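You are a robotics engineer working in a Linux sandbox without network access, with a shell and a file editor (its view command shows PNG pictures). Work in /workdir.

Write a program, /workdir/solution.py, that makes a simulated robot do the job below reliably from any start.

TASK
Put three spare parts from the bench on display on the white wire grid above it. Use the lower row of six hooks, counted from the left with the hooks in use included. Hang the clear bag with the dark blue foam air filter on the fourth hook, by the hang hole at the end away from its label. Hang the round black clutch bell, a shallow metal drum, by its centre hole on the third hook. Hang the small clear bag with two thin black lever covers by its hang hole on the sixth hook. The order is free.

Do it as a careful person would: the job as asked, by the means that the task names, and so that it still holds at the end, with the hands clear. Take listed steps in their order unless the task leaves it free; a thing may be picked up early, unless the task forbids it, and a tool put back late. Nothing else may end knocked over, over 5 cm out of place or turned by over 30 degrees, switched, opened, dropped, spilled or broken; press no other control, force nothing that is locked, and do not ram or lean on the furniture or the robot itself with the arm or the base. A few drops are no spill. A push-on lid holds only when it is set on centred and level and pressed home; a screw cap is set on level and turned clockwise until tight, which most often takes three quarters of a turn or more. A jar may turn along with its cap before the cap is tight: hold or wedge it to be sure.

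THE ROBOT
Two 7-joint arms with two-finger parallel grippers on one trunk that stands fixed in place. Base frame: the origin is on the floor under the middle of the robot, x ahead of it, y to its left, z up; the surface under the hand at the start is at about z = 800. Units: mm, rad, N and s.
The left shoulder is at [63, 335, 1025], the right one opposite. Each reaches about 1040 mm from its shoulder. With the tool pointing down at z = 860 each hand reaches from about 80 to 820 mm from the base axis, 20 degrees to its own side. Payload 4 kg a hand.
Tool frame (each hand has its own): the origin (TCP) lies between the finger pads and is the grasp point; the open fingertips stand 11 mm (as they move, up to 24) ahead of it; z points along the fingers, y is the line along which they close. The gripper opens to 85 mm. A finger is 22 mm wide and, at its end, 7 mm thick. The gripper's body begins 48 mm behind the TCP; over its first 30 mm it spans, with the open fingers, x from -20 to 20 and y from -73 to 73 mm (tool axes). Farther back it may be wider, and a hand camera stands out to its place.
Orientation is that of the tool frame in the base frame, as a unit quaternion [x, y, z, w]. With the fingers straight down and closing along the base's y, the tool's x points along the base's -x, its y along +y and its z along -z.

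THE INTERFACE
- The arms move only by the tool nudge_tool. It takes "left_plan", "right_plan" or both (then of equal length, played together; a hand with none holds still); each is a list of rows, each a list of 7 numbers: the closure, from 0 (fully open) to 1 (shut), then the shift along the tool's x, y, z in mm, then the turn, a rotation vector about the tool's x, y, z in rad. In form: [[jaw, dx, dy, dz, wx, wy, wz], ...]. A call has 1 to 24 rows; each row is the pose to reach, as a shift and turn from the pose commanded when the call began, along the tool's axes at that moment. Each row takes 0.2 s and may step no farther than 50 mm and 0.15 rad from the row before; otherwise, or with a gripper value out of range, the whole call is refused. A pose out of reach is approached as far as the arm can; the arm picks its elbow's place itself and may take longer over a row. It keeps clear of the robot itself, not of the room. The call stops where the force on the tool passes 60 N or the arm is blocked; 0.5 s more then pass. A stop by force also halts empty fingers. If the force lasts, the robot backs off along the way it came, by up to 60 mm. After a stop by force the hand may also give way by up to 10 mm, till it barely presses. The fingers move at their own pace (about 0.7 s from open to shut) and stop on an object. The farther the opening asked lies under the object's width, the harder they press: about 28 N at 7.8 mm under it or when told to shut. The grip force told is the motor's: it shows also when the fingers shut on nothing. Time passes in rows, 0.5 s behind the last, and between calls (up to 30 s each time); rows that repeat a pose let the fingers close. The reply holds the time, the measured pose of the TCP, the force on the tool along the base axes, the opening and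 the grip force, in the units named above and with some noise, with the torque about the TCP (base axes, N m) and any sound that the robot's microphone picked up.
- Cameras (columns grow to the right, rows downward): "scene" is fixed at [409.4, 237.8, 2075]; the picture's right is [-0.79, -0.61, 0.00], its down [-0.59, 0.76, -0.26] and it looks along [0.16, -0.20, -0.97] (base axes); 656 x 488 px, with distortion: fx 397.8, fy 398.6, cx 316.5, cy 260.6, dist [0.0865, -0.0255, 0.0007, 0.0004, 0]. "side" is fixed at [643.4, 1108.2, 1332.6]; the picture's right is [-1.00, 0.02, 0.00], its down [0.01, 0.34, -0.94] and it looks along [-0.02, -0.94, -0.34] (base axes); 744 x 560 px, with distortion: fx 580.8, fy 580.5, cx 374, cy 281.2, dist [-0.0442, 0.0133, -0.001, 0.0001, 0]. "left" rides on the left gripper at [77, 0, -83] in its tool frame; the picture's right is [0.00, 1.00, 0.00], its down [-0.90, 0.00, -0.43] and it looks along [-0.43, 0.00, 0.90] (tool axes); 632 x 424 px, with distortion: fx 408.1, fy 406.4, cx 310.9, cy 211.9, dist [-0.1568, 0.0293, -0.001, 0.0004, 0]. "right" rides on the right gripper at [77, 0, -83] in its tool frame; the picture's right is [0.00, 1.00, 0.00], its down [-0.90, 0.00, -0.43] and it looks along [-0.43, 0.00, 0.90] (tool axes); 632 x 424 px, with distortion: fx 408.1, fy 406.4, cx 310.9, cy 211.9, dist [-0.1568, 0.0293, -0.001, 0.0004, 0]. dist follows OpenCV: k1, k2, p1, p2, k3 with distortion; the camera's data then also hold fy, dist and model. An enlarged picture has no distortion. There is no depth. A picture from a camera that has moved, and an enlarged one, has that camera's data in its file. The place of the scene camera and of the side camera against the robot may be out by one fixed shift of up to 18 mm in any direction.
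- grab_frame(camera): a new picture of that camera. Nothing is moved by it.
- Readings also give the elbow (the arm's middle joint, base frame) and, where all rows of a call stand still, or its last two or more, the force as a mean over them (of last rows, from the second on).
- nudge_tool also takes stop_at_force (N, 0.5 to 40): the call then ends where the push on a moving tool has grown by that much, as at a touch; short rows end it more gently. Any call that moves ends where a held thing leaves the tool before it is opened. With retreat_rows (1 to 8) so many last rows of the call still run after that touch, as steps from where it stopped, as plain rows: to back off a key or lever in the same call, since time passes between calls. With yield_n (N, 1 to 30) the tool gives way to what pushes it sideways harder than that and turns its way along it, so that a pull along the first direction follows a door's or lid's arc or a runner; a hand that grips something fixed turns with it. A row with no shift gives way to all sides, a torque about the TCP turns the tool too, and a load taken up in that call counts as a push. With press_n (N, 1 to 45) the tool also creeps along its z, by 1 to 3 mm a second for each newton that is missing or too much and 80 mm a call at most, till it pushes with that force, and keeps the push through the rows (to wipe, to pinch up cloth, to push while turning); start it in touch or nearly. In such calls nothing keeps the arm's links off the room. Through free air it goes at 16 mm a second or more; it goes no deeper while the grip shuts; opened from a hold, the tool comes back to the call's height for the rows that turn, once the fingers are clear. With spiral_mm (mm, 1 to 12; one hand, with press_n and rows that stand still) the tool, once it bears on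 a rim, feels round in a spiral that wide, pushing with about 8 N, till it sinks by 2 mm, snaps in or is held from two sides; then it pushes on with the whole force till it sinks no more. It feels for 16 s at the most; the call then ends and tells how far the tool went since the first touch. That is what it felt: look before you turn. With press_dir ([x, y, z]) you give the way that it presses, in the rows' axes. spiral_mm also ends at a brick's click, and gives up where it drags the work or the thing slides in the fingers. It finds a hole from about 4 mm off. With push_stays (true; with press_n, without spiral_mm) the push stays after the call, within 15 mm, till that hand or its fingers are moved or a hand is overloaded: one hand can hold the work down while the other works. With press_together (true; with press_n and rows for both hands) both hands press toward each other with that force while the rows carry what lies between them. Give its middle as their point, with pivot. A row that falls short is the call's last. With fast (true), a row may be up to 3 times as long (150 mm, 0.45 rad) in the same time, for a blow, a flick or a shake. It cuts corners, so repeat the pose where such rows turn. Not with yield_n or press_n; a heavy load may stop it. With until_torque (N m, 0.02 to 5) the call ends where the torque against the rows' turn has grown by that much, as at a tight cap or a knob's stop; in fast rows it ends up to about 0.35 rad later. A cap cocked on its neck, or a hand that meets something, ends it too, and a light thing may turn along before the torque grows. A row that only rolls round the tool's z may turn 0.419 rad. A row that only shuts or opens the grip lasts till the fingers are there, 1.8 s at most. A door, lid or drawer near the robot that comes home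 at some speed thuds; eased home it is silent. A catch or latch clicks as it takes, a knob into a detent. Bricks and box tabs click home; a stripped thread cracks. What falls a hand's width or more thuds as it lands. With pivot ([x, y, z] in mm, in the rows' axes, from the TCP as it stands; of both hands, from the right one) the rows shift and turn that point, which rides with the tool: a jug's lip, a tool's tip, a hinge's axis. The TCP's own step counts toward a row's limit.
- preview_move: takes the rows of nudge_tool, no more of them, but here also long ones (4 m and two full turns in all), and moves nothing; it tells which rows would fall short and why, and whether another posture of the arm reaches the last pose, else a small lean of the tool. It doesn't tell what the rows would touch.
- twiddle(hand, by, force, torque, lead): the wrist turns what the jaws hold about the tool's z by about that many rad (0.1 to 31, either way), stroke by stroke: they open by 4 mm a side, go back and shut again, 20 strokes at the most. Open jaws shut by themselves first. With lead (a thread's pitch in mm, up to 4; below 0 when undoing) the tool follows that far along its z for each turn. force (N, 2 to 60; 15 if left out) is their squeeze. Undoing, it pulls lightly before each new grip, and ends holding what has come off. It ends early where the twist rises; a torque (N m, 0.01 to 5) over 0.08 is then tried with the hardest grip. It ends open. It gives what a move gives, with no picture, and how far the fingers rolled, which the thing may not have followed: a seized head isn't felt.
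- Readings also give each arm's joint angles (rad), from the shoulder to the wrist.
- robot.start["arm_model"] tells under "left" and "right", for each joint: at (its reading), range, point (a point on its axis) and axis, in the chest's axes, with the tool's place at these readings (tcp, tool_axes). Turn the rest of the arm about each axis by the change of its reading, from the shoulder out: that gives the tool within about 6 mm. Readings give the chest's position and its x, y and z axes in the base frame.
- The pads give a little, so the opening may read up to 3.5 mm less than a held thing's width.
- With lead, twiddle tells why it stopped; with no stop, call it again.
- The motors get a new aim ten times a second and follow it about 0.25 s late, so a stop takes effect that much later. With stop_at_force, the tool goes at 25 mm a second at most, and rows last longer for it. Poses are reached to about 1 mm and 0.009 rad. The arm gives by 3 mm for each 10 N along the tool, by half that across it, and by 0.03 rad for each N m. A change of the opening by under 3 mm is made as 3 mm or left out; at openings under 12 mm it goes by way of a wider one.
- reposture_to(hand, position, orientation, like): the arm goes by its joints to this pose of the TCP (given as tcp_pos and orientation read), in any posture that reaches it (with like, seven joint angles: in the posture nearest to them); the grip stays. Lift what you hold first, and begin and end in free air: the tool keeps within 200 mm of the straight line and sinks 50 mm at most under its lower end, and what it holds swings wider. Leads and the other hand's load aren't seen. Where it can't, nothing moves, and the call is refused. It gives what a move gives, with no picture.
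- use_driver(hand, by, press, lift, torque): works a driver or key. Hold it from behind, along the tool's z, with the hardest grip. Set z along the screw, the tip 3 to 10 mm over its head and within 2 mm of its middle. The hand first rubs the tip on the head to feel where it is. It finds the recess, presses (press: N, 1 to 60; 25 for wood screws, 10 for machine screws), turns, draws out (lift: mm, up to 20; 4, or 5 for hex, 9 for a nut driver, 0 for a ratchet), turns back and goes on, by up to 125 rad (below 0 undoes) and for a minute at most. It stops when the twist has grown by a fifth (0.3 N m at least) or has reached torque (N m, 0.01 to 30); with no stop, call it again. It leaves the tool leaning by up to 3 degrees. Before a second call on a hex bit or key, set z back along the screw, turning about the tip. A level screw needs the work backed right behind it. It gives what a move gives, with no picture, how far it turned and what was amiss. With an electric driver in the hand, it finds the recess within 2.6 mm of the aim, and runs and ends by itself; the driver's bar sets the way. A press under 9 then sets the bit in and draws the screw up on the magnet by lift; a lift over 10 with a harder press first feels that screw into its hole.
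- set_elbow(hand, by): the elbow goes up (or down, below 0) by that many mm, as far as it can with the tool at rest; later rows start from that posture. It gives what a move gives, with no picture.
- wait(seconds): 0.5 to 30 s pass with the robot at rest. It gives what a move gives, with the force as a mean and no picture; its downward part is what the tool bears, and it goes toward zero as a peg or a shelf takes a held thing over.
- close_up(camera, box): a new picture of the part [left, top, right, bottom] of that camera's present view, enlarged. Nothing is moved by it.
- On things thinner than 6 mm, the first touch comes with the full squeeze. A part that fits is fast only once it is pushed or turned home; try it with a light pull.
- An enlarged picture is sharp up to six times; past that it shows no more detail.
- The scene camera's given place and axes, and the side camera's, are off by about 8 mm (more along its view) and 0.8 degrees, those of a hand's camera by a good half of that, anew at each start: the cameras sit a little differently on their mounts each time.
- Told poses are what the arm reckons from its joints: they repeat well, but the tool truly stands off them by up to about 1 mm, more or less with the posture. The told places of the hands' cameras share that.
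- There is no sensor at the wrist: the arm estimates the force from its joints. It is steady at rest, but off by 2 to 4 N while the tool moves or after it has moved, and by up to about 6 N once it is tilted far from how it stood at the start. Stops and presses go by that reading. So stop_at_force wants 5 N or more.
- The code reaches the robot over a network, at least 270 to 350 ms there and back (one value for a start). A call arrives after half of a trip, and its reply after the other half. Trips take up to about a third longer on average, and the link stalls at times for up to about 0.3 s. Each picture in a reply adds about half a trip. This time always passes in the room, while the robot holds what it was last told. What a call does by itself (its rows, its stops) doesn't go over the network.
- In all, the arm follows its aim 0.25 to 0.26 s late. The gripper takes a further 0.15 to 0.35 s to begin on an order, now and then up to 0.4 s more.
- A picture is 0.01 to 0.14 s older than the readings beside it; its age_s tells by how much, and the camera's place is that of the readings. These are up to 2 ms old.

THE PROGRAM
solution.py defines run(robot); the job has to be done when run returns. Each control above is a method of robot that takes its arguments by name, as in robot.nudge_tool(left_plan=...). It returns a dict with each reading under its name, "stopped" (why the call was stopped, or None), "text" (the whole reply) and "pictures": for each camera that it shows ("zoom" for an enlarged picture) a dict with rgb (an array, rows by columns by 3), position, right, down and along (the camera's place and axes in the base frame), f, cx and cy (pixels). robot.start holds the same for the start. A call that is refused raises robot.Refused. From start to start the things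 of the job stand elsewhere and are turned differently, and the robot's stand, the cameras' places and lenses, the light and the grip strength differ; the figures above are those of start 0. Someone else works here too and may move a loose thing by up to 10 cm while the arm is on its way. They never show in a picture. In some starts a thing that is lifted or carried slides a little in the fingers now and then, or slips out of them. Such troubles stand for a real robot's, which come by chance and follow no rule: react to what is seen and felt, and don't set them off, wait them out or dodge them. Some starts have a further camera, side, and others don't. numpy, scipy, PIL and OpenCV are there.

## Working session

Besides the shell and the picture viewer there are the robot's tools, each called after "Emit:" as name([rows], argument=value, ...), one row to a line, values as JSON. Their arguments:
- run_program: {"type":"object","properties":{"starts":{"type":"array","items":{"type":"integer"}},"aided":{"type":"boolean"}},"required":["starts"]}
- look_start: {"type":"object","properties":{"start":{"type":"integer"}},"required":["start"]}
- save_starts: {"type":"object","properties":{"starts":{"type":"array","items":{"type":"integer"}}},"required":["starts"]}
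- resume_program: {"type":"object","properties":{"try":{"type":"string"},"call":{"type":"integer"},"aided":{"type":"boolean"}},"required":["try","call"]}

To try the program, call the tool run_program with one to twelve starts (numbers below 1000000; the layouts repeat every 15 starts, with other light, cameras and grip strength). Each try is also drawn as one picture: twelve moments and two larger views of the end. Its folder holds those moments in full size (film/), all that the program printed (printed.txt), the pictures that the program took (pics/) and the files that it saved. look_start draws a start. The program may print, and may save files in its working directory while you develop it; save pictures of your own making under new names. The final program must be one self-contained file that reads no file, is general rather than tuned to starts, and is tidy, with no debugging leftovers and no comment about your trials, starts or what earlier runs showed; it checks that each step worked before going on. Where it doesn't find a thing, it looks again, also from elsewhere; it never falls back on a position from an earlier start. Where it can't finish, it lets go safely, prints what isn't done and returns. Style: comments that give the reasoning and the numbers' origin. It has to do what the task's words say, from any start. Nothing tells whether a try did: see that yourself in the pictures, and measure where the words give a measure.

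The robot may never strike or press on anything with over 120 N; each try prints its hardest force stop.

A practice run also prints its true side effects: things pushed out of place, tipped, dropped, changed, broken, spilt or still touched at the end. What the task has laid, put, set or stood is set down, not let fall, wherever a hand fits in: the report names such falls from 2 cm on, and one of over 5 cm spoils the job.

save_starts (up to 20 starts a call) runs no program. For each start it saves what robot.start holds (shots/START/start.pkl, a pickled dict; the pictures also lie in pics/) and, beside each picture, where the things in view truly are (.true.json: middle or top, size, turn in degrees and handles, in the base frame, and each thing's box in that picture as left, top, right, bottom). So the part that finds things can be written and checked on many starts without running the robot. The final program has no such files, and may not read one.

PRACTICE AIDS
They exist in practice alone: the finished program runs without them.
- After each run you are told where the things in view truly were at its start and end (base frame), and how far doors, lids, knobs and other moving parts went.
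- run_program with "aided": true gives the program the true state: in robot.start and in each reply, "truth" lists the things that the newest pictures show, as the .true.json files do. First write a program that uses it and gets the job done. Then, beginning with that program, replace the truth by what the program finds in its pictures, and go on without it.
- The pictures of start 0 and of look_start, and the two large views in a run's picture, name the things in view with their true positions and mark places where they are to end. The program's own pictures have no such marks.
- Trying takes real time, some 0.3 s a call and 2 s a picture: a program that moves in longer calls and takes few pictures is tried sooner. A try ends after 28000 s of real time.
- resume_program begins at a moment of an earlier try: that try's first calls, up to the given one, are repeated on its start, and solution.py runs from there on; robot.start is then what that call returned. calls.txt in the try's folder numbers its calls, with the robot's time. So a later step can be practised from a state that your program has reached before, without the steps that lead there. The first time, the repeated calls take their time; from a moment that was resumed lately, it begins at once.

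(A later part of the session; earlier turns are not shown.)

```bash
cd /workdir; cat src/50_arm.py src/60_job.py
```

```text
# ------------------------------------------------------------------ the arms

# The hand's pitch for carrying and for letting go: nearly level, so that the part is upright.
UPRIGHT = 87 * DEG


class Arm:
    """One arm with its gripper and camera."""

    # From shoulder to wrist the stretched arm is 734 mm; the wrist lies 310 mm behind the TCP.
    REACH, HAND = 715.0, 310.0

    def __init__(self, robot, side):
        self.robot, self.side = robot, side
        self.sign = 1 if side == "left" else -1
        self.shoulder = np.array([63.0, 335.0 * self.sign, 1025.0])
        # Where the hand begins to swing up: low, yet high enough for the long bag's end to clear the bench.
        self.turning_place = pose([580, 310 if side == "left" else -180, 930], attitude(0))
        self.closure = 0.0
        self.note(robot.start)
        # Rows count from the commanded pose. Counting from the measured one would double the error.
        self.aim = self.pose
        self.first_picture = robot.start["pictures"][side]
        self.mount = self.told_mount = inv(self.pose) @ told_pose(self.first_picture)
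        self.offsets = []

    def note(self, reply):
        axes = Rotation.from_quat(reply[self.side + "_orientation"]).as_matrix()
        self.pose = pose(reply[self.side + "_tcp_pos"], axes)
        self.opening = reply[self.side + "_width"]

    def arrive(self, reply, target):
        """Take in the reply to a move. Returns why the arm stopped short of the target, or None."""
        self.note(reply)
        distance, angle = gap(self.pose, target)
        # Free poses are reached to about 1 mm and 0.009 rad.
        stopped = reply["stopped"] or ("it fell short" if distance > 4 or angle > 0.04 else None)
        self.aim = self.pose if stopped else target
        return stopped

    def view_of(self, picture):
        tool = told_pose(picture) @ inv(self.told_mount)
        # From pose to pose the camera's told place is truer than the tool's, but it stands off by
        # up to 2 mm. That changes with the posture, so the mean since the last long move is taken out.
        self.offsets.append(self.pose[:3, 3] - tool[:3, 3])
        tool = pose(np.mean(self.offsets, axis=0)) @ tool
        return View(picture, tool @ self.mount, tool, self.opening)

    def look(self):
        return self.view_of(self.robot.grab_frame(camera=self.side)["pictures"][self.side])

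    def look_closely(self, points, margin=25):
        """An enlarged picture round some points."""
        view = View(self.first_picture, self.pose @ self.mount)
        pixels = view.project(points)
        low, high = pixels.min(axis=0) - margin, pixels.max(axis=0) + margin
        half = min(np.max((high - low) / view.size), 1) * view.size / 2
        middle = np.clip((low + high) / 2, half, view.size - half)
        box = [int(round(value)) for value in (*(middle - half), *(middle + half))]
        return self.view_of(self.robot.close_up(camera=self.side, box=box)["pictures"]["zoom"])

    def play(self, poses, **options):
        """Go through the poses, one a row. Returns why the arm stopped short, or None."""
        # 20 rows of at most 0.14 rad stay under half a turn, where a rotation vector is unique.
        for first in range(0, len(poses), 20):
            batch = poses[first:first + 20]
            steps = [inv(self.aim) @ target for target in batch]
            rows = [[self.closure, *step[:3, 3].tolist(), *rotvec_of(step).tolist()] for step in steps]
            stopped = self.arrive(self.robot.nudge_tool(**{self.side + "_plan": rows}, **options), batch[-1])
            if stopped:
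                return stopped
        return None

    def move(self, *targets, step=35.0, **options):
        """Go straight to each target in turn, by at most `step` mm a row."""
        poses = [self.aim]
        for target in targets:
            start = poses[-1]
            distance, angle = gap(start, target)
            count = max(1, math.ceil(distance / step), math.ceil(angle / min(0.12, step / 100)))
            spin = rotvec_of(inv(start) @ target)
            poses += [pose(start[:3, 3] + (target[:3, 3] - start[:3, 3]) * share,
                           start[:3, :3] @ turn(spin * share)) for share in np.arange(1, count + 1) / count]
        return self.play(poses[1:], **options)

    def grip(self, opening):
        self.closure = float(np.clip(1 - opening / 85, 0, 1))
        self.play([self.aim] * 2)

    def holds(self):
        """Whether something is between the fingers, once they have had time to shut."""
        if self.closure < 1:
            return False
        self.grip(0)
        return self.opening > 5

    def wrist(self, target):
        """The wrist's place from the shoulder."""
        return place(target, -self.HAND * Z) - self.shoulder

    def reaches(self, target):
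        return np.linalg.norm(self.wrist(target)) <= self.REACH

    def within_reach(self, target):
        """The pose, drawn level toward the shoulder if the arm would fall short of it."""
        wrist = self.wrist(target)
        share = math.sqrt(max(self.REACH ** 2 - wrist[2] ** 2, 0)) / np.linalg.norm(wrist[:2])
        return pose(min(share - 1, 0) * wrist * [1, 1, 0]) @ target

    def points_down(self):
        return self.pose[2, 2] < -math.cos(55 * DEG)

    def over_bench(self, target):
        """Go to a pose with the fingers down. Returns why the arm stopped short, or None.

        This goes by the joints: along rows the posture drifts, even into joint limits. The elbow is
        kept 50 degrees out, so that the wrist stays bent when the hand is raised toward the wall.
        """
        if not self.points_down():
            self.move(self.turning_place)
        x, y, _ = self.wrist(target)
        bearing = self.sign * math.atan2(y, x)
        roll = np.clip(wrap(bearing - self.sign * heading_of(target) - 0.7), -2.9, 2.9)
        try:
            reply = self.robot.reposture_to(
                hand=self.side, position=target[:3, 3].tolist(),
                orientation=Rotation.from_matrix(target[:3, :3]).as_quat().tolist(),
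                like=[-0.6 - bearing, 0.9, -1.2, 1.5, 0.85, 1.4, float(roll)])
        except self.robot.Refused:
            return self.move(target)
        self.offsets = []
        return self.arrive(reply, target)

    def before_grid(self, *way):
        """Go to poses that face the wall. Setting out from one place, it always ends in the same posture."""
        if self.points_down() and self.aim is not self.turning_place:
            self.over_bench(self.turning_place)
        self.offsets = []
        return self.move(*way)

    def park(self):
        """Out to the arm's own side, clear of the other arm and of the work."""
        return self.over_bench(pose([380, 480 * self.sign, 1100], attitude(0)))


def find_camera(arm):
    """Calibrate the hand's camera, before a second background if the fingers hardly show."""
    arm.mount, share = calibrate(arm.first_picture, arm.told_mount)
    if share < 0.7:
        arm.park()
        arm.mount, share = calibrate(arm.look().picture, arm.told_mount)
    if share < 0.5:
        raise Trouble(f"the {arm.side} camera could not be calibrated")


# ------------------------------------------------------------------ finding the hooks

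HOOK = Hook()


def facing_tip(bend, pitch, tip_in_tool):
    """The pose of the raised hand that has the hook's tip at the given place in the tool's frame."""
    axes = attitude(0, pitch)
    return pose(bend + TIP - axes @ np.array(tip_in_tool, float), axes)


def stand_off(bend):
    """Where the hand waits before a hook; even the long bag swings clear of everything there."""
    return pose(bend + TIP + [-170, 0, 15], attitude(0, UPRIGHT))


def survey_row(arms, free):
    """Rough places of the six hooks, from pictures taken along the wall."""
    views = []
    # Steps unlike the hooks' pitch, and two heights, keep different hooks from lining up.
    for places in ([(0, 1190), (110, 1240), (220, 1190), (330, 1240), (440, 1190)],
                   [(55, 1260), (165, 1170), (275, 1260), (385, 1170), (490, 1260)]):
        for arm in arms.values():
            for aside, z in places:
                arm.before_grid(pose([700, 80 + aside * arm.sign, z], attitude(0, 78 * DEG)))
                views.append(arm.look())
            arm.park()
        bends = find_row(views, free)
        if bends is not None:
            return bends
    raise Trouble("the row of hooks was not found")


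def measure_hook(arm, part, rough):
    """The bend of a hook, measured in the posture in which the part will meet it.

    The arm's own error of up to 2 mm changes with the posture; this way it cancels.
    """
    for sideways in (1.0, 0.7):
        arm.before_grid(stand_off(rough))
        views = []
        for tip in ([45, 80 * sideways, 110], [45, -80 * sideways, 110]):
            arm.move(facing_tip(rough, part.meet, tip))
            views.append(arm.look_closely(rough + [TIP - 35 * X, 70 * X], margin=40))
        where = HOOK.best_shift(views, pose(rough), twists(x=(-36, 36, 2), y=(-6, 6, 1), z=(-6, 6, 1)), 1.2)
        bend, views = where[:3, 3], []
        for tip in ([50, 55 * sideways, 50], [15, 0, 60], [50, -55 * sideways, 50], [58, 0, 40]):
            arm.move(facing_tip(bend, part.meet, tip))
            views.append(arm.look_closely(bend + [TIP, 0 * X, 35 * X]))
        where = HOOK.best_shift(views, where, twists(x=(-4, 4, 0.5), y=(-3, 3, 0.5), z=(-3, 3, 0.5)), 0.6)
        where, share = HOOK.fit(views, where, [2, 2, 2, 0.003, 0.003, 0.005], (8, 6, 5))
        arm.move(stand_off(bend))
        if share > 0.47:
            return where[:3, 3]
    raise Trouble("its hook was not seen clearly")


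# ------------------------------------------------------------------ finding a part

# How far over its grasp the hand looks at a part, and how far it first lifts it.
HOVER, LIFT = 165.0, 75.0


def spot(arm, part, handled):
    """The part's likeliest pose in the camera's present view, and how well it matches there."""
    fit = part.fit_fallen if handled else part.fit_lying
    view = arm.look()
    results = [fit(view, guess) for guess in part.candidates(view)]
    results = [(where, share) for where, share in results if share > 0.5 and part.in_view(view, where)]
    close = []
    for where, _ in sorted(results, key=lambda result: -result[1])[:2]:
        if best_of(close)[1] < SURE:
            close.append(fit(arm.look_closely(place(where, part.extent)), where))
    where, share = best_of(close)
    if close and part.is_round:
        # It counts as heading away from the shoulder, the way in which the hand can lean.
        x, y, _ = where[:3, 3] - arm.shoulder
        where = where @ pose(axes=turn(Z * (math.atan2(y, x) - heading_of(where))))
    return where, share


def search(arm, part, hint):
    """Look for the part all over the arm's side of the bench, beginning where it was last."""
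    # A picture takes in about 300 by 600 mm; the later spots lie between and round the first four.
    spots = [(600, 280), (400, 280), (400, -50), (600, -50), (500, 480), (500, 120),
             (330, 120), (330, 480), (800, 280), (800, 0), (800, 500), (450, -250)]
    spots = [(x, y * arm.sign) for x, y in spots]
    if hint is not None:
        spots = sorted(spots + [hint[:2]], key=lambda spot: np.linalg.norm(spot - hint[:2]))
    where, share = None, 0.0
    for x, y in spots:
        # Raised by 15 degrees, the camera has the spot in the clear part of its view.
        # Raised by 40, it sees up to the wall while the hand keeps away from the hooks.
        look = pose([x, y, 1130], attitude(0, 15 * DEG)) if x < 700 else pose([720, y, 1100], attitude(0, 40 * DEG))
        arm.over_bench(arm.within_reach(look))
        where, share = best_of([(where, share), spot(arm, part, hint is not None)])
        if share > SURE:
            break
    if share < LIKELY:
        raise Trouble("it was not found on the bench")
    return where


def lies_flat(where):
    """Whether the tilt is within the 2.5 degrees by which a fit may be out."""
    return where[2, 2] > math.cos(2.5 * DEG)


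def settled(where):
    return pose(where[:3, 3], turn(Z * heading_of(where))) if lies_flat(where) else where


def grasp_on(part, lean=0.0):
    """The hand in the part's frame as its open fingers touch down, with the camera toward the hole."""
    # A leaning finger touches with its rear corner, 11 mm off its middle. That corner goes to the grasp.
    tips = pose([part.grasp + 20 * math.sin(lean), 0, part.floor + 11 * math.sin(lean)], attitude(0, lean))
    return tips @ pose(-fingertip(part.gape) * Z)


def choose_grasp(arm, part, where):
    """The square grasp, or one that leans back as far as it must to reach a part near the wall."""
    half_turn = pose(axes=turn(Z * math.pi))
    leaning = [way @ grasp_on(part, lean * DEG) for lean in range(5, 46, 5) for way in (np.eye(4), half_turn)]
    for grasp in [grasp_on(part)] + leaning:
        if arm.reaches(where @ pose(50 * Z) @ grasp):
            return grasp
    raise Trouble("it lies out of reach")


def hover_over(arm, part, where, handled):
    """Bring the hand over the part till two looks agree, since it may be moved meanwhile."""
    for _ in range(5):
        arm.over_bench(arm.within_reach(settled(where) @ choose_grasp(arm, part, where) @ pose(-HOVER * Z)))
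        before, (where, share) = where, spot(arm, part, handled)
        if share < LIKELY:
            break
        distance, angle = gap(before, where)
        if distance < 25 and angle < 0.25:
            return settled(where)
    raise Trouble("it was no longer where it had been seen")


def still_there(arm, part, where):
    """The refined pose, provided that the part still lies as it did."""
    view = arm.look()
    where = part.best_shift([view], where, twists(x=(-4, 4, 1), y=(-4, 4, 1)), 1.5)
    tilt = 0.015 if lies_flat(where) else 0.05
    where, share = part.fit([view], where, [2, 2, 3, tilt, tilt, 0.03], (6, 4, 3))
    if share < SURE:
        raise Trouble("it no longer lay under the hand")
    return settled(where)


# ------------------------------------------------------------------ picking a part up

def pick(arm, part, where, grasp):
    """Grasp the part and lift it. Returns its pose in the hand."""
    arm.closure = 1 - part.gape / 85
    # The fingertips stop 25 mm over the top of the part for a last look.
    if arm.move(where @ pose((part.rest - part.floor + 25) * Z) @ grasp, stop_at_force=15):
        raise Trouble("the hand did not get to it")
    where = still_there(arm, part, where)
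    # The grip is only as deep as the bag's seam lets it be, so the depth is felt, not reckoned.
    arm.move(where @ pose(22 * Z) @ grasp, step=15)
    touched = arm.move(where @ pose(-14 * Z) @ grasp, step=8, stop_at_force=6)
    if not touched or (inv(where) @ arm.pose)[2, 3] > grasp[2, 3] + 6:
        raise Trouble("the fingers did not get down beside it")
    still_there(arm, part, where)
    # The tips swing forward as they shut.
    swing = fingertip(part.width) - fingertip(part.gape)
    arm.move(pose((swing + part.spare) * where[:3, 2]) @ arm.aim)
    arm.grip(0)
    check_grip(arm, part)
    arm.move(arm.within_reach(pose(LIFT * Z) @ arm.aim), step=20)
    # The pads centre the part and set it square.
    return inv(pose((swing + max(part.spare, 0)) * Z) @ grasp)


def check_grip(arm, part):
    if abs(arm.opening - part.width) > 4:
        raise Trouble("it was not in the fingers")


def look_in_hand(arm, part, held):
    """The part's present pose in the hand, or None if it does not show clearly."""
    view = arm.look()
    check_grip(arm, part)
    where, share = part.fit_held(view, view.tool @ held)
    return inv(view.tool) @ where if share > SURE else None


def see_in_hand(arm, part, held):
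    for _ in range(2):
        seen = look_in_hand(arm, part, held)
        if seen is not None:
            return seen
    raise Trouble("it was not seen clearly in the hand")


def check_depth(arm, part, held):
    """The grip is only 7 to 14 mm deep. A part that has sunk in it is better set down than carried on."""
    seen = look_in_hand(arm, part, held)
    # Before something dark the outline may not show; the look before the white wall is still to come.
    if seen is not None and (seen - held)[2] @ [part.grasp, 0, 0, 1] > 3:
        raise Trouble("it slid toward the fingertips")


def carry(arm, part, held):
    """Take the part to the turning place flat and low, so that if it slips out it lands as it lay."""
    check_depth(arm, part, held)
    arm.over_bench(arm.turning_place)
    check_depth(arm, part, held)


def let_go(arm, part):
    """Free the hand after a setback. What it still holds is first set down at its home."""
    if arm.holds():
        down = part.home @ grasp_on(part)
        height = np.clip(arm.pose[2, 3] - down[2, 3], LIFT, HOVER) if arm.points_down() else LIFT
        arm.over_bench(arm.within_reach(pose(height * Z) @ down))
        arm.move(pose(-12 * Z) @ down, step=8, stop_at_force=6)
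    arm.grip(part.gape)
    if arm.pose[2, 3] < BENCH + HOVER:
        arm.move(pose(40 * Z) @ arm.aim, arm.within_reach(pose(40 * Z) @ arm.aim @ pose(-100 * Z)))
    arm.grip(85)


# ------------------------------------------------------------------ hanging a part up

# The hole is led this far past the bend, well onto the level wire.
DEPTH = 34.0


def threaded(part, bend, depth):
    """The part's pose with its hole `depth` mm past the bend, the wire amid its bore."""
    axes = turn(-Y * np.interp(depth, [0, 22], [part.meet, UPRIGHT]))
    up, _, out = (WIRE @ axes).T
    within = up[np.abs(out + depth) <= part.bore]
    height = (within.min() + within.max()) / 2 if len(within) else up[0]
    return pose(bend + axes @ ([height, 0, -depth] - part.hole), axes)


def hand_for(part, bend, held, depth):
    """The hand that has the hole on the wire at that depth. Of the part's turn only the pitch is undone."""
    target = threaded(part, bend, depth)
    pivot = math.atan2(held[2, 0], held[0, 0])
    axes = target[:3, :3] @ attitude(0) @ turn(Y * pivot)
    return pose(place(target, part.hole) - axes @ place(held, part.hole), axes)


def wire_in_hole(part, where, bend):
    """How far the wire passes beside the hole's middle, and how far its tip has come through."""
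    wire = place(inv(where), bend + WIRE) - part.hole
    return np.linalg.norm(wire, axis=1).min(), wire[0, 2] + part.bore


def line_up(arm, part, bend, held, depth):
    """Bring the hole before the tip, anew whenever the part has slid on the way."""
    for _ in range(4):
        arm.move(hand_for(part, bend, held, depth), step=15)
        before, held = held, see_in_hand(arm, part, held)
        if np.linalg.norm(place(before, part.hole) - place(held, part.hole)) < 2.5:
            break
    return held


def thread(arm, part, bend, held):
    """Lead the hole over the hook's tip as far as the bend. Returns the part's pose in the hand."""
    clear = -np.linalg.norm(TIP) - part.bore - 10
    depths = np.arange(clear + 3, 0.1, 1.5)
    start = hand_for(part, bend, held, clear - 15)
    if arm.before_grid(pose([-30, part.detour, 0]) @ start, start):
        raise Trouble("it did not get to the grid")
    held = see_in_hand(arm, part, held)
    # After a miss it is aimed alike once more, as the part may have slid; then round about.
    for up, aside in ((0, 0), (0, 0), (-2, 0), (2, 0), (0, -2), (0, 2)):
        aimed = bend + attitude(0, part.meet) @ [up, aside, 0]
        held = line_up(arm, part, aimed, held, clear)
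        way = [hand_for(part, aimed, held, depth) for depth in depths]
        arm.move(*way, step=4, stop_at_force=8)
        reached = np.argmin([gap(arm.pose, step)[0] for step in way])
        held = see_in_hand(arm, part, held)
        beside, through = wire_in_hole(part, arm.pose @ held, aimed)
        if beside < part.play + 1.5 and through > 6:
            return aimed, held
        arm.move(*way[reached::-1], step=4)
    raise Trouble("its hole did not go over the hook")


def hang(arm, part, bend, held):
    """Raise the part to its hook and leave it there."""
    bend, held = thread(arm, part, bend, held)
    way = [hand_for(part, bend, held, depth) for depth in np.arange(2, DEPTH + 1, 2)]
    # The part is set down on the wire before the fingers open.
    arm.move(*way, pose(-part.play * Z) @ way[-1], step=5, stop_at_force=12)
    # Opened wider, the fingers would catch the inside of the bell as they leave.
    arm.grip(part.width + 14)


def back_off(arm):
    arm.move(arm.aim @ pose(-30 * Z), step=8)


def hangs(arm, part, bend):
    """Whether the part is seen to hang on the wire by its hole."""
    for tip in ([50, 0, 130], [20, 0, 190]):
        arm.move(facing_tip(bend, 70 * DEG, tip))
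        arm.grip(85)
        view = arm.look()
        where = pose(bend + DEPTH * X - part.play * Z, turn(-Y * 90 * DEG)) @ pose(-part.hole)
        shifts = twists(x=(-4, 4, 2), y=(-8, 8, 2), z=(-30, 40, 5), rz=(-4 * DEG, 4 * DEG, 2 * DEG))
        where = part.best_shift([view], where, shifts, 2.5)
        where, share = part.fit([view], where, [3, 3, 10, 0.1, 0.1, 0.05])
        if share > 0.55 and wire_in_hole(part, where, bend)[0] < part.play + 5:
            return True
    return False


def display(arm, part, rough):
    """Get one part from the bench onto its hook, starting over after each setback."""
    bend = None
    for _ in range(15):
        if bend is None:
            bend = measure_hook(arm, part, rough)
        where = search(arm, part, part.last_near)
        if part.home is None:
            part.home = pose([*where[:2, 3], BENCH + part.rest], turn(Z * heading_of(where)))
        try:
            where = hover_over(arm, part, where, part.last_near is not None)
            grasp = choose_grasp(arm, part, where)
            held = pick(arm, part, where, grasp)
            if grasp[2, 2] > -0.999:
                # It will hang askew, and has to clear what lies on the way home.
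                arm.move(arm.aim @ pose(-120 * Z), step=20)
                raise Trouble("it has to be fetched back first")
            if lies_flat(where) and where[2, 3] < BENCH + part.rest + 8:
                part.home = where
            carry(arm, part, held)
            hang(arm, part, bend, held)
        except Trouble as trouble:
            print(f"{part.name}: {trouble}")
        if np.linalg.norm(arm.pose[:3, 3] - bend) < 130:
            back_off(arm)
            # Even a part that slipped out may have been on the wire by then.
            hung = not arm.holds() and hangs(arm, part, bend)
            arm.move(stand_off(bend))
            if hung:
                return
            bend = None
        let_go(arm, part)
        part.last_near = arm.pose[:3, 3]
    raise Trouble("it kept getting away")


def take_turn(arm, part, row):
    """Display a part and clear the arm away. Returns whether the part hangs."""
    try:
        display(arm, part, row[part.hook - 1])
        print(f"{part.name}: seen hanging on hook {part.hook}")
        return True
    except Trouble as trouble:
        print(f"{part.name}: {trouble}")
        return False
    finally:
        arm.park()


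def run(robot):
    arms = {side: Arm(robot, side) for side in ("left", "right")}
    parts = [Filter(), Bell(), Covers()]
    try:
        for arm in arms.values():
            find_camera(arm)
        arms["right"].park()
        row = survey_row(arms, [part.hook for part in parts])
        # A part that fails gets a second turn, when the others are no longer in its way.
        for _ in range(2):
            parts = [part for part in parts if not take_turn(arms[part.side], part, row)]
    except Trouble as trouble:
        print(trouble)
    for part in parts:
        print(f"NOT DONE: {part.name} is not on hook {part.hook}")
```

```bash
cd /workdir; sh dev/mk.sh; cat dev/mk.sh; cat dev/dbg.py; cat dev/stats.py; cat dev/lg.sh; cat dev/drops.py
```

```text
cd /workdir && cat src/*.py dev/dbg.py > solution.py && python3 -c "import ast;ast.parse(open('solution.py').read())"

# ---- development only
import pickle, builtins, time, functools, traceback
_n=[0]; _log=open('log.txt','w'); _last={}; _stack=[]
np.set_printoptions(linewidth=250,suppress=True,precision=1)
def log(*a): print(' '*len(_stack)+' '.join(str(x) for x in a),file=_log,flush=True)
def P(m): return f"{m[:3,3]}{rotvec_of(m)/DEG}"
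def show(x):
    if isinstance(x,np.ndarray) and x.shape==(4,4): return P(x)
    if isinstance(x,(tuple,list)): return '('+', '.join(show(y) for y in x)+')'
    if isinstance(x,(float,np.floating)): return f'{x:.3g}'
    return str(x)
def truth(part):
    k={'Filter':'air','Covers':'lever','Bell':'clutch'}[type(part).__name__]
    t=[x for x in _last.get('truth') or [] if x['name'].startswith(k)]
    return t[0] if t else None
_note=Arm.note
def note(self,r): _note(self,r); _last.update(r)
Arm.note=note
_vo=Arm.view_of
def view_of(self,p):
    v=_vo(self,p); _n[0]+=1; name=f"v{_n[0]:03d}_{_stack[0] if _stack else ''}_{_stack[-1] if _stack else ''}"
    q={k:x for k,x in p.items() if k!='rgb'}; q['png']=cv2.imencode('.jpg',np.asarray(p['rgb'])[...,::-1],[1,97,cv2.IMWRITE_JPEG_SAMPLING_FACTOR,cv2.IMWRITE_JPEG_SAMPLING_FACTOR_444])[1]
    pickle.dump(dict(picture=q,camera=v.camera,tool=v.tool,opening=v.opening,read={k:x for k,x in _last.items() if k not in('pictures','text')}),open(name+'.pkl','wb'))
    log('pic',name); return v
Arm.view_of=view_of
_arr=Arm.arrive
def arrive(self,r,t):
    s=_arr(self,r,t); log('.',self.side[0],'t',r['t'],t[:3,3],'e',self.pose[:3,3]-t[:3,3],'F',r[self.side+'_ft_force'],'w',self.opening,'q',' '.join(f'{q:.2f}' for q in r[self.side+'_joint angles']),(s or '')[:75],[l for l in r['text'].split('\n') if 'sound' in l or 'hear' in l] or ''); return s
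Arm.arrive=arrive
_mv=Arm.move
def move(self,*a,**k):
    import sys
    if sys._getframe(1).f_code.co_name=='over_bench' and self.points_down(): log('REFUSED',P(self.aim),P(a[0]))
    return _mv(self,*a,**k)
Arm.move=move
def traced(name):
    f=globals()[name]
    def g(*a,**k):
        part=[x for x in a if isinstance(x,Part)]
        _stack.append(type(part[0]).__name__ if part and not _stack else name); t0=time.process_time()
        try: r=f(*a,**k)
        except Exception as e:
            log('EXC',name,repr(e)); raise
        finally: _stack.pop()
        extra=''
        if part and truth(part[0]):
            t=truth(part[0]); extra=f"TRUE {t['centre']} yaw {t['yaw']+90} tilt {t.get('tilt')}"
            if name=='look_in_hand': extra=f"TRUE in hand {place(inv(a[0].pose),t['centre'])} tilt {t.get('tilt')}"
        if name=='look_in_hand' and r is not None: extra=f"hole {place(r,part[0].hole)} turn {rotvec_of(pose(axes=attitude(0))@r)/DEG} "+extra; log('= see_in_hand',r[:3,3],extra)
        else: log('=',name,show(r),extra,f'cpu {time.process_time()-t0:.1f}')
        return r
    globals()[name]=g
for _f in 'calibrate find_row survey_row measure_hook spot choose_grasp search still_there hover_over pick look_in_hand carry wire_in_hole thread let_go hang hangs display'.split(): traced(_f)
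_fit=Shape.fit
def fit(self,views,guess,*a,**k):
    r=_fit(self,views,guess,*a,**k); log('fit',type(self).__name__,P(r[0]),f'share {r[1]:.2f}','moved',P(inv(guess)@r[0])); return r
Shape.fit=fit
import re,sys,glob,numpy as np
np.set_printoptions(linewidth=220,suppress=True,precision=1)
for pat in sys.argv[1:]:
  for d in sorted(glob.glob(f'/workdir/runs/{pat}'),key=lambda s:int(s.split('start')[1])):
    out=[];part=None;cur=None;fit=None
    for l in open(d+'/log.txt'):
        m=re.search(r'pic v\d+_(\w+?)_(\w+)',l)
        if m:
            if m[1]!=part and m[1] in('Filter','Bell','Covers'): part=m[1]; cur=dict(n=part[0],holes=[],thr=[],exc=[],ms=1,q6=9,F=0); out.append(cur)
        if not cur: continue
        m=re.search(r'fit (\w+) .*share (\S+)',l)
        if m:
            fit=float(m[2]) if m[1]=='Hook' or fit is None else max(fit,float(m[2]))
            if m[1]=='Hook': cur.setdefault('hook',[]).append(fit)
        if ' pic ' in l: fit=None
        if re.search(r'= (see_in_hand|still_there|hangs True)',l) and fit is not None: cur['ms']=min(cur['ms'],fit)
        m=re.search(r'= see_in_hand \[(.*?)\]',l)
        if m:
            h=np.array(m[1].split(),float)[[0,2]]
            if not cur['holes'] or np.abs(h-cur['holes'][-1]).max()>1: cur['holes'].append(h)
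        m=re.search(r'^   = wire_in_hole \((\S+), (\S+)\)',l)
        if m: cur['thr'].append(f'{float(m[1]):.1f}/{float(m[2]):.0f}')
        m=re.search(r'F \[(.*?)\] w \S+ q ((?:\S+ ){7})',l)
        if m: cur['q6']=min(cur['q6'],abs(float(m[2].split()[5]))); cur['F']=max(cur['F'],np.linalg.norm(np.array(m[1].split(','),float)))
        if 'left the tool' in l: m=re.search(r'\[(.*?)\] e \[(.*?)\]',l); cur['exc'].append('DROP'+str((np.array(m[1].split(),float)+np.array(m[2].split(),float)).round()))
        elif 'stopped' in l and float(re.search(r't \S+ \[(.*?)\]',l)[1].split()[2])>900: cur['exc'].append('STOP'+re.search(r'e (\[.*?\])',l)[1])
        if 'EXC still' in l: cur['exc'].append('moved')
        if 'REFUSED' in l: cur['exc'].append('REFUSED')
        if 'EXC pick' in l and 'slid' in l: cur['exc'].append('slid')
        if 'EXC see_in' in l and 'clearly' in l: cur['exc'].append('unclear')
        if 'EXC thread' in l and 'over the hook' in l: cur['exc'].append('MISS')
    print(d.split('/')[-1][4:],' | '.join(f"{c['n']} h{','.join(map(str,c.get('hook',[])))} s{c['ms']} q{c['q6']} F{c['F']:.0f} {''.join(map(str,c['holes']))} {' '.join(c['thr'])} {' '.join(c['exc'])}".replace('  ',' ') for c in out))
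# usage: lg.sh run  -> condensed log
grep -v "pic v\|^ *fit \|calibrate" /workdir/runs/$1/log.txt | awk '/^ *\. /{ if ($0 ~ /stopped|sound|hear/) print; next} {print}' | cut -c1-${2:-200}
import re,sys,glob,numpy as np
for pat in sys.argv[1:]:
  for d in sorted(glob.glob(f'/workdir/runs/{pat}'),key=lambda s:int(s.split('start')[1])):
    L=open(d+'/log.txt').read().split('\n'); part=''; bend=None; tp=0; home=None
    for i,l in enumerate(L):
        m=re.search(r'pic v\d+_(Filter|Bell|Covers)',l)
        if m: part=m[1]
        m=re.search(r'= measure_hook \[(.*?)\]',l)
        if m: bend=np.array(m[1].split(),float)
        m=re.search(r'^ *\. \w t (\S+)',l)
        if m: t=float(m[1])
        if '= pick' in l or 'EXC pick' in l: tp=t
        if 'left the tool' in l:
            m=re.search(r'\[(.*?)\] e \[(.*?)\]',l); at=np.array(m[1].split(),float)+np.array(m[2].split(),float)
            land=next((re.search(r'TRUE (\[.*?\]) yaw (\S+) tilt (\S+)',x).groups() for x in L[i:] if re.search(r'= (search|let_go).*TRUE',x)),None)
            print(d.split('/')[-1][4:],part,'at',at.round(),'lands',land,'hook',bend[:2].round())
```

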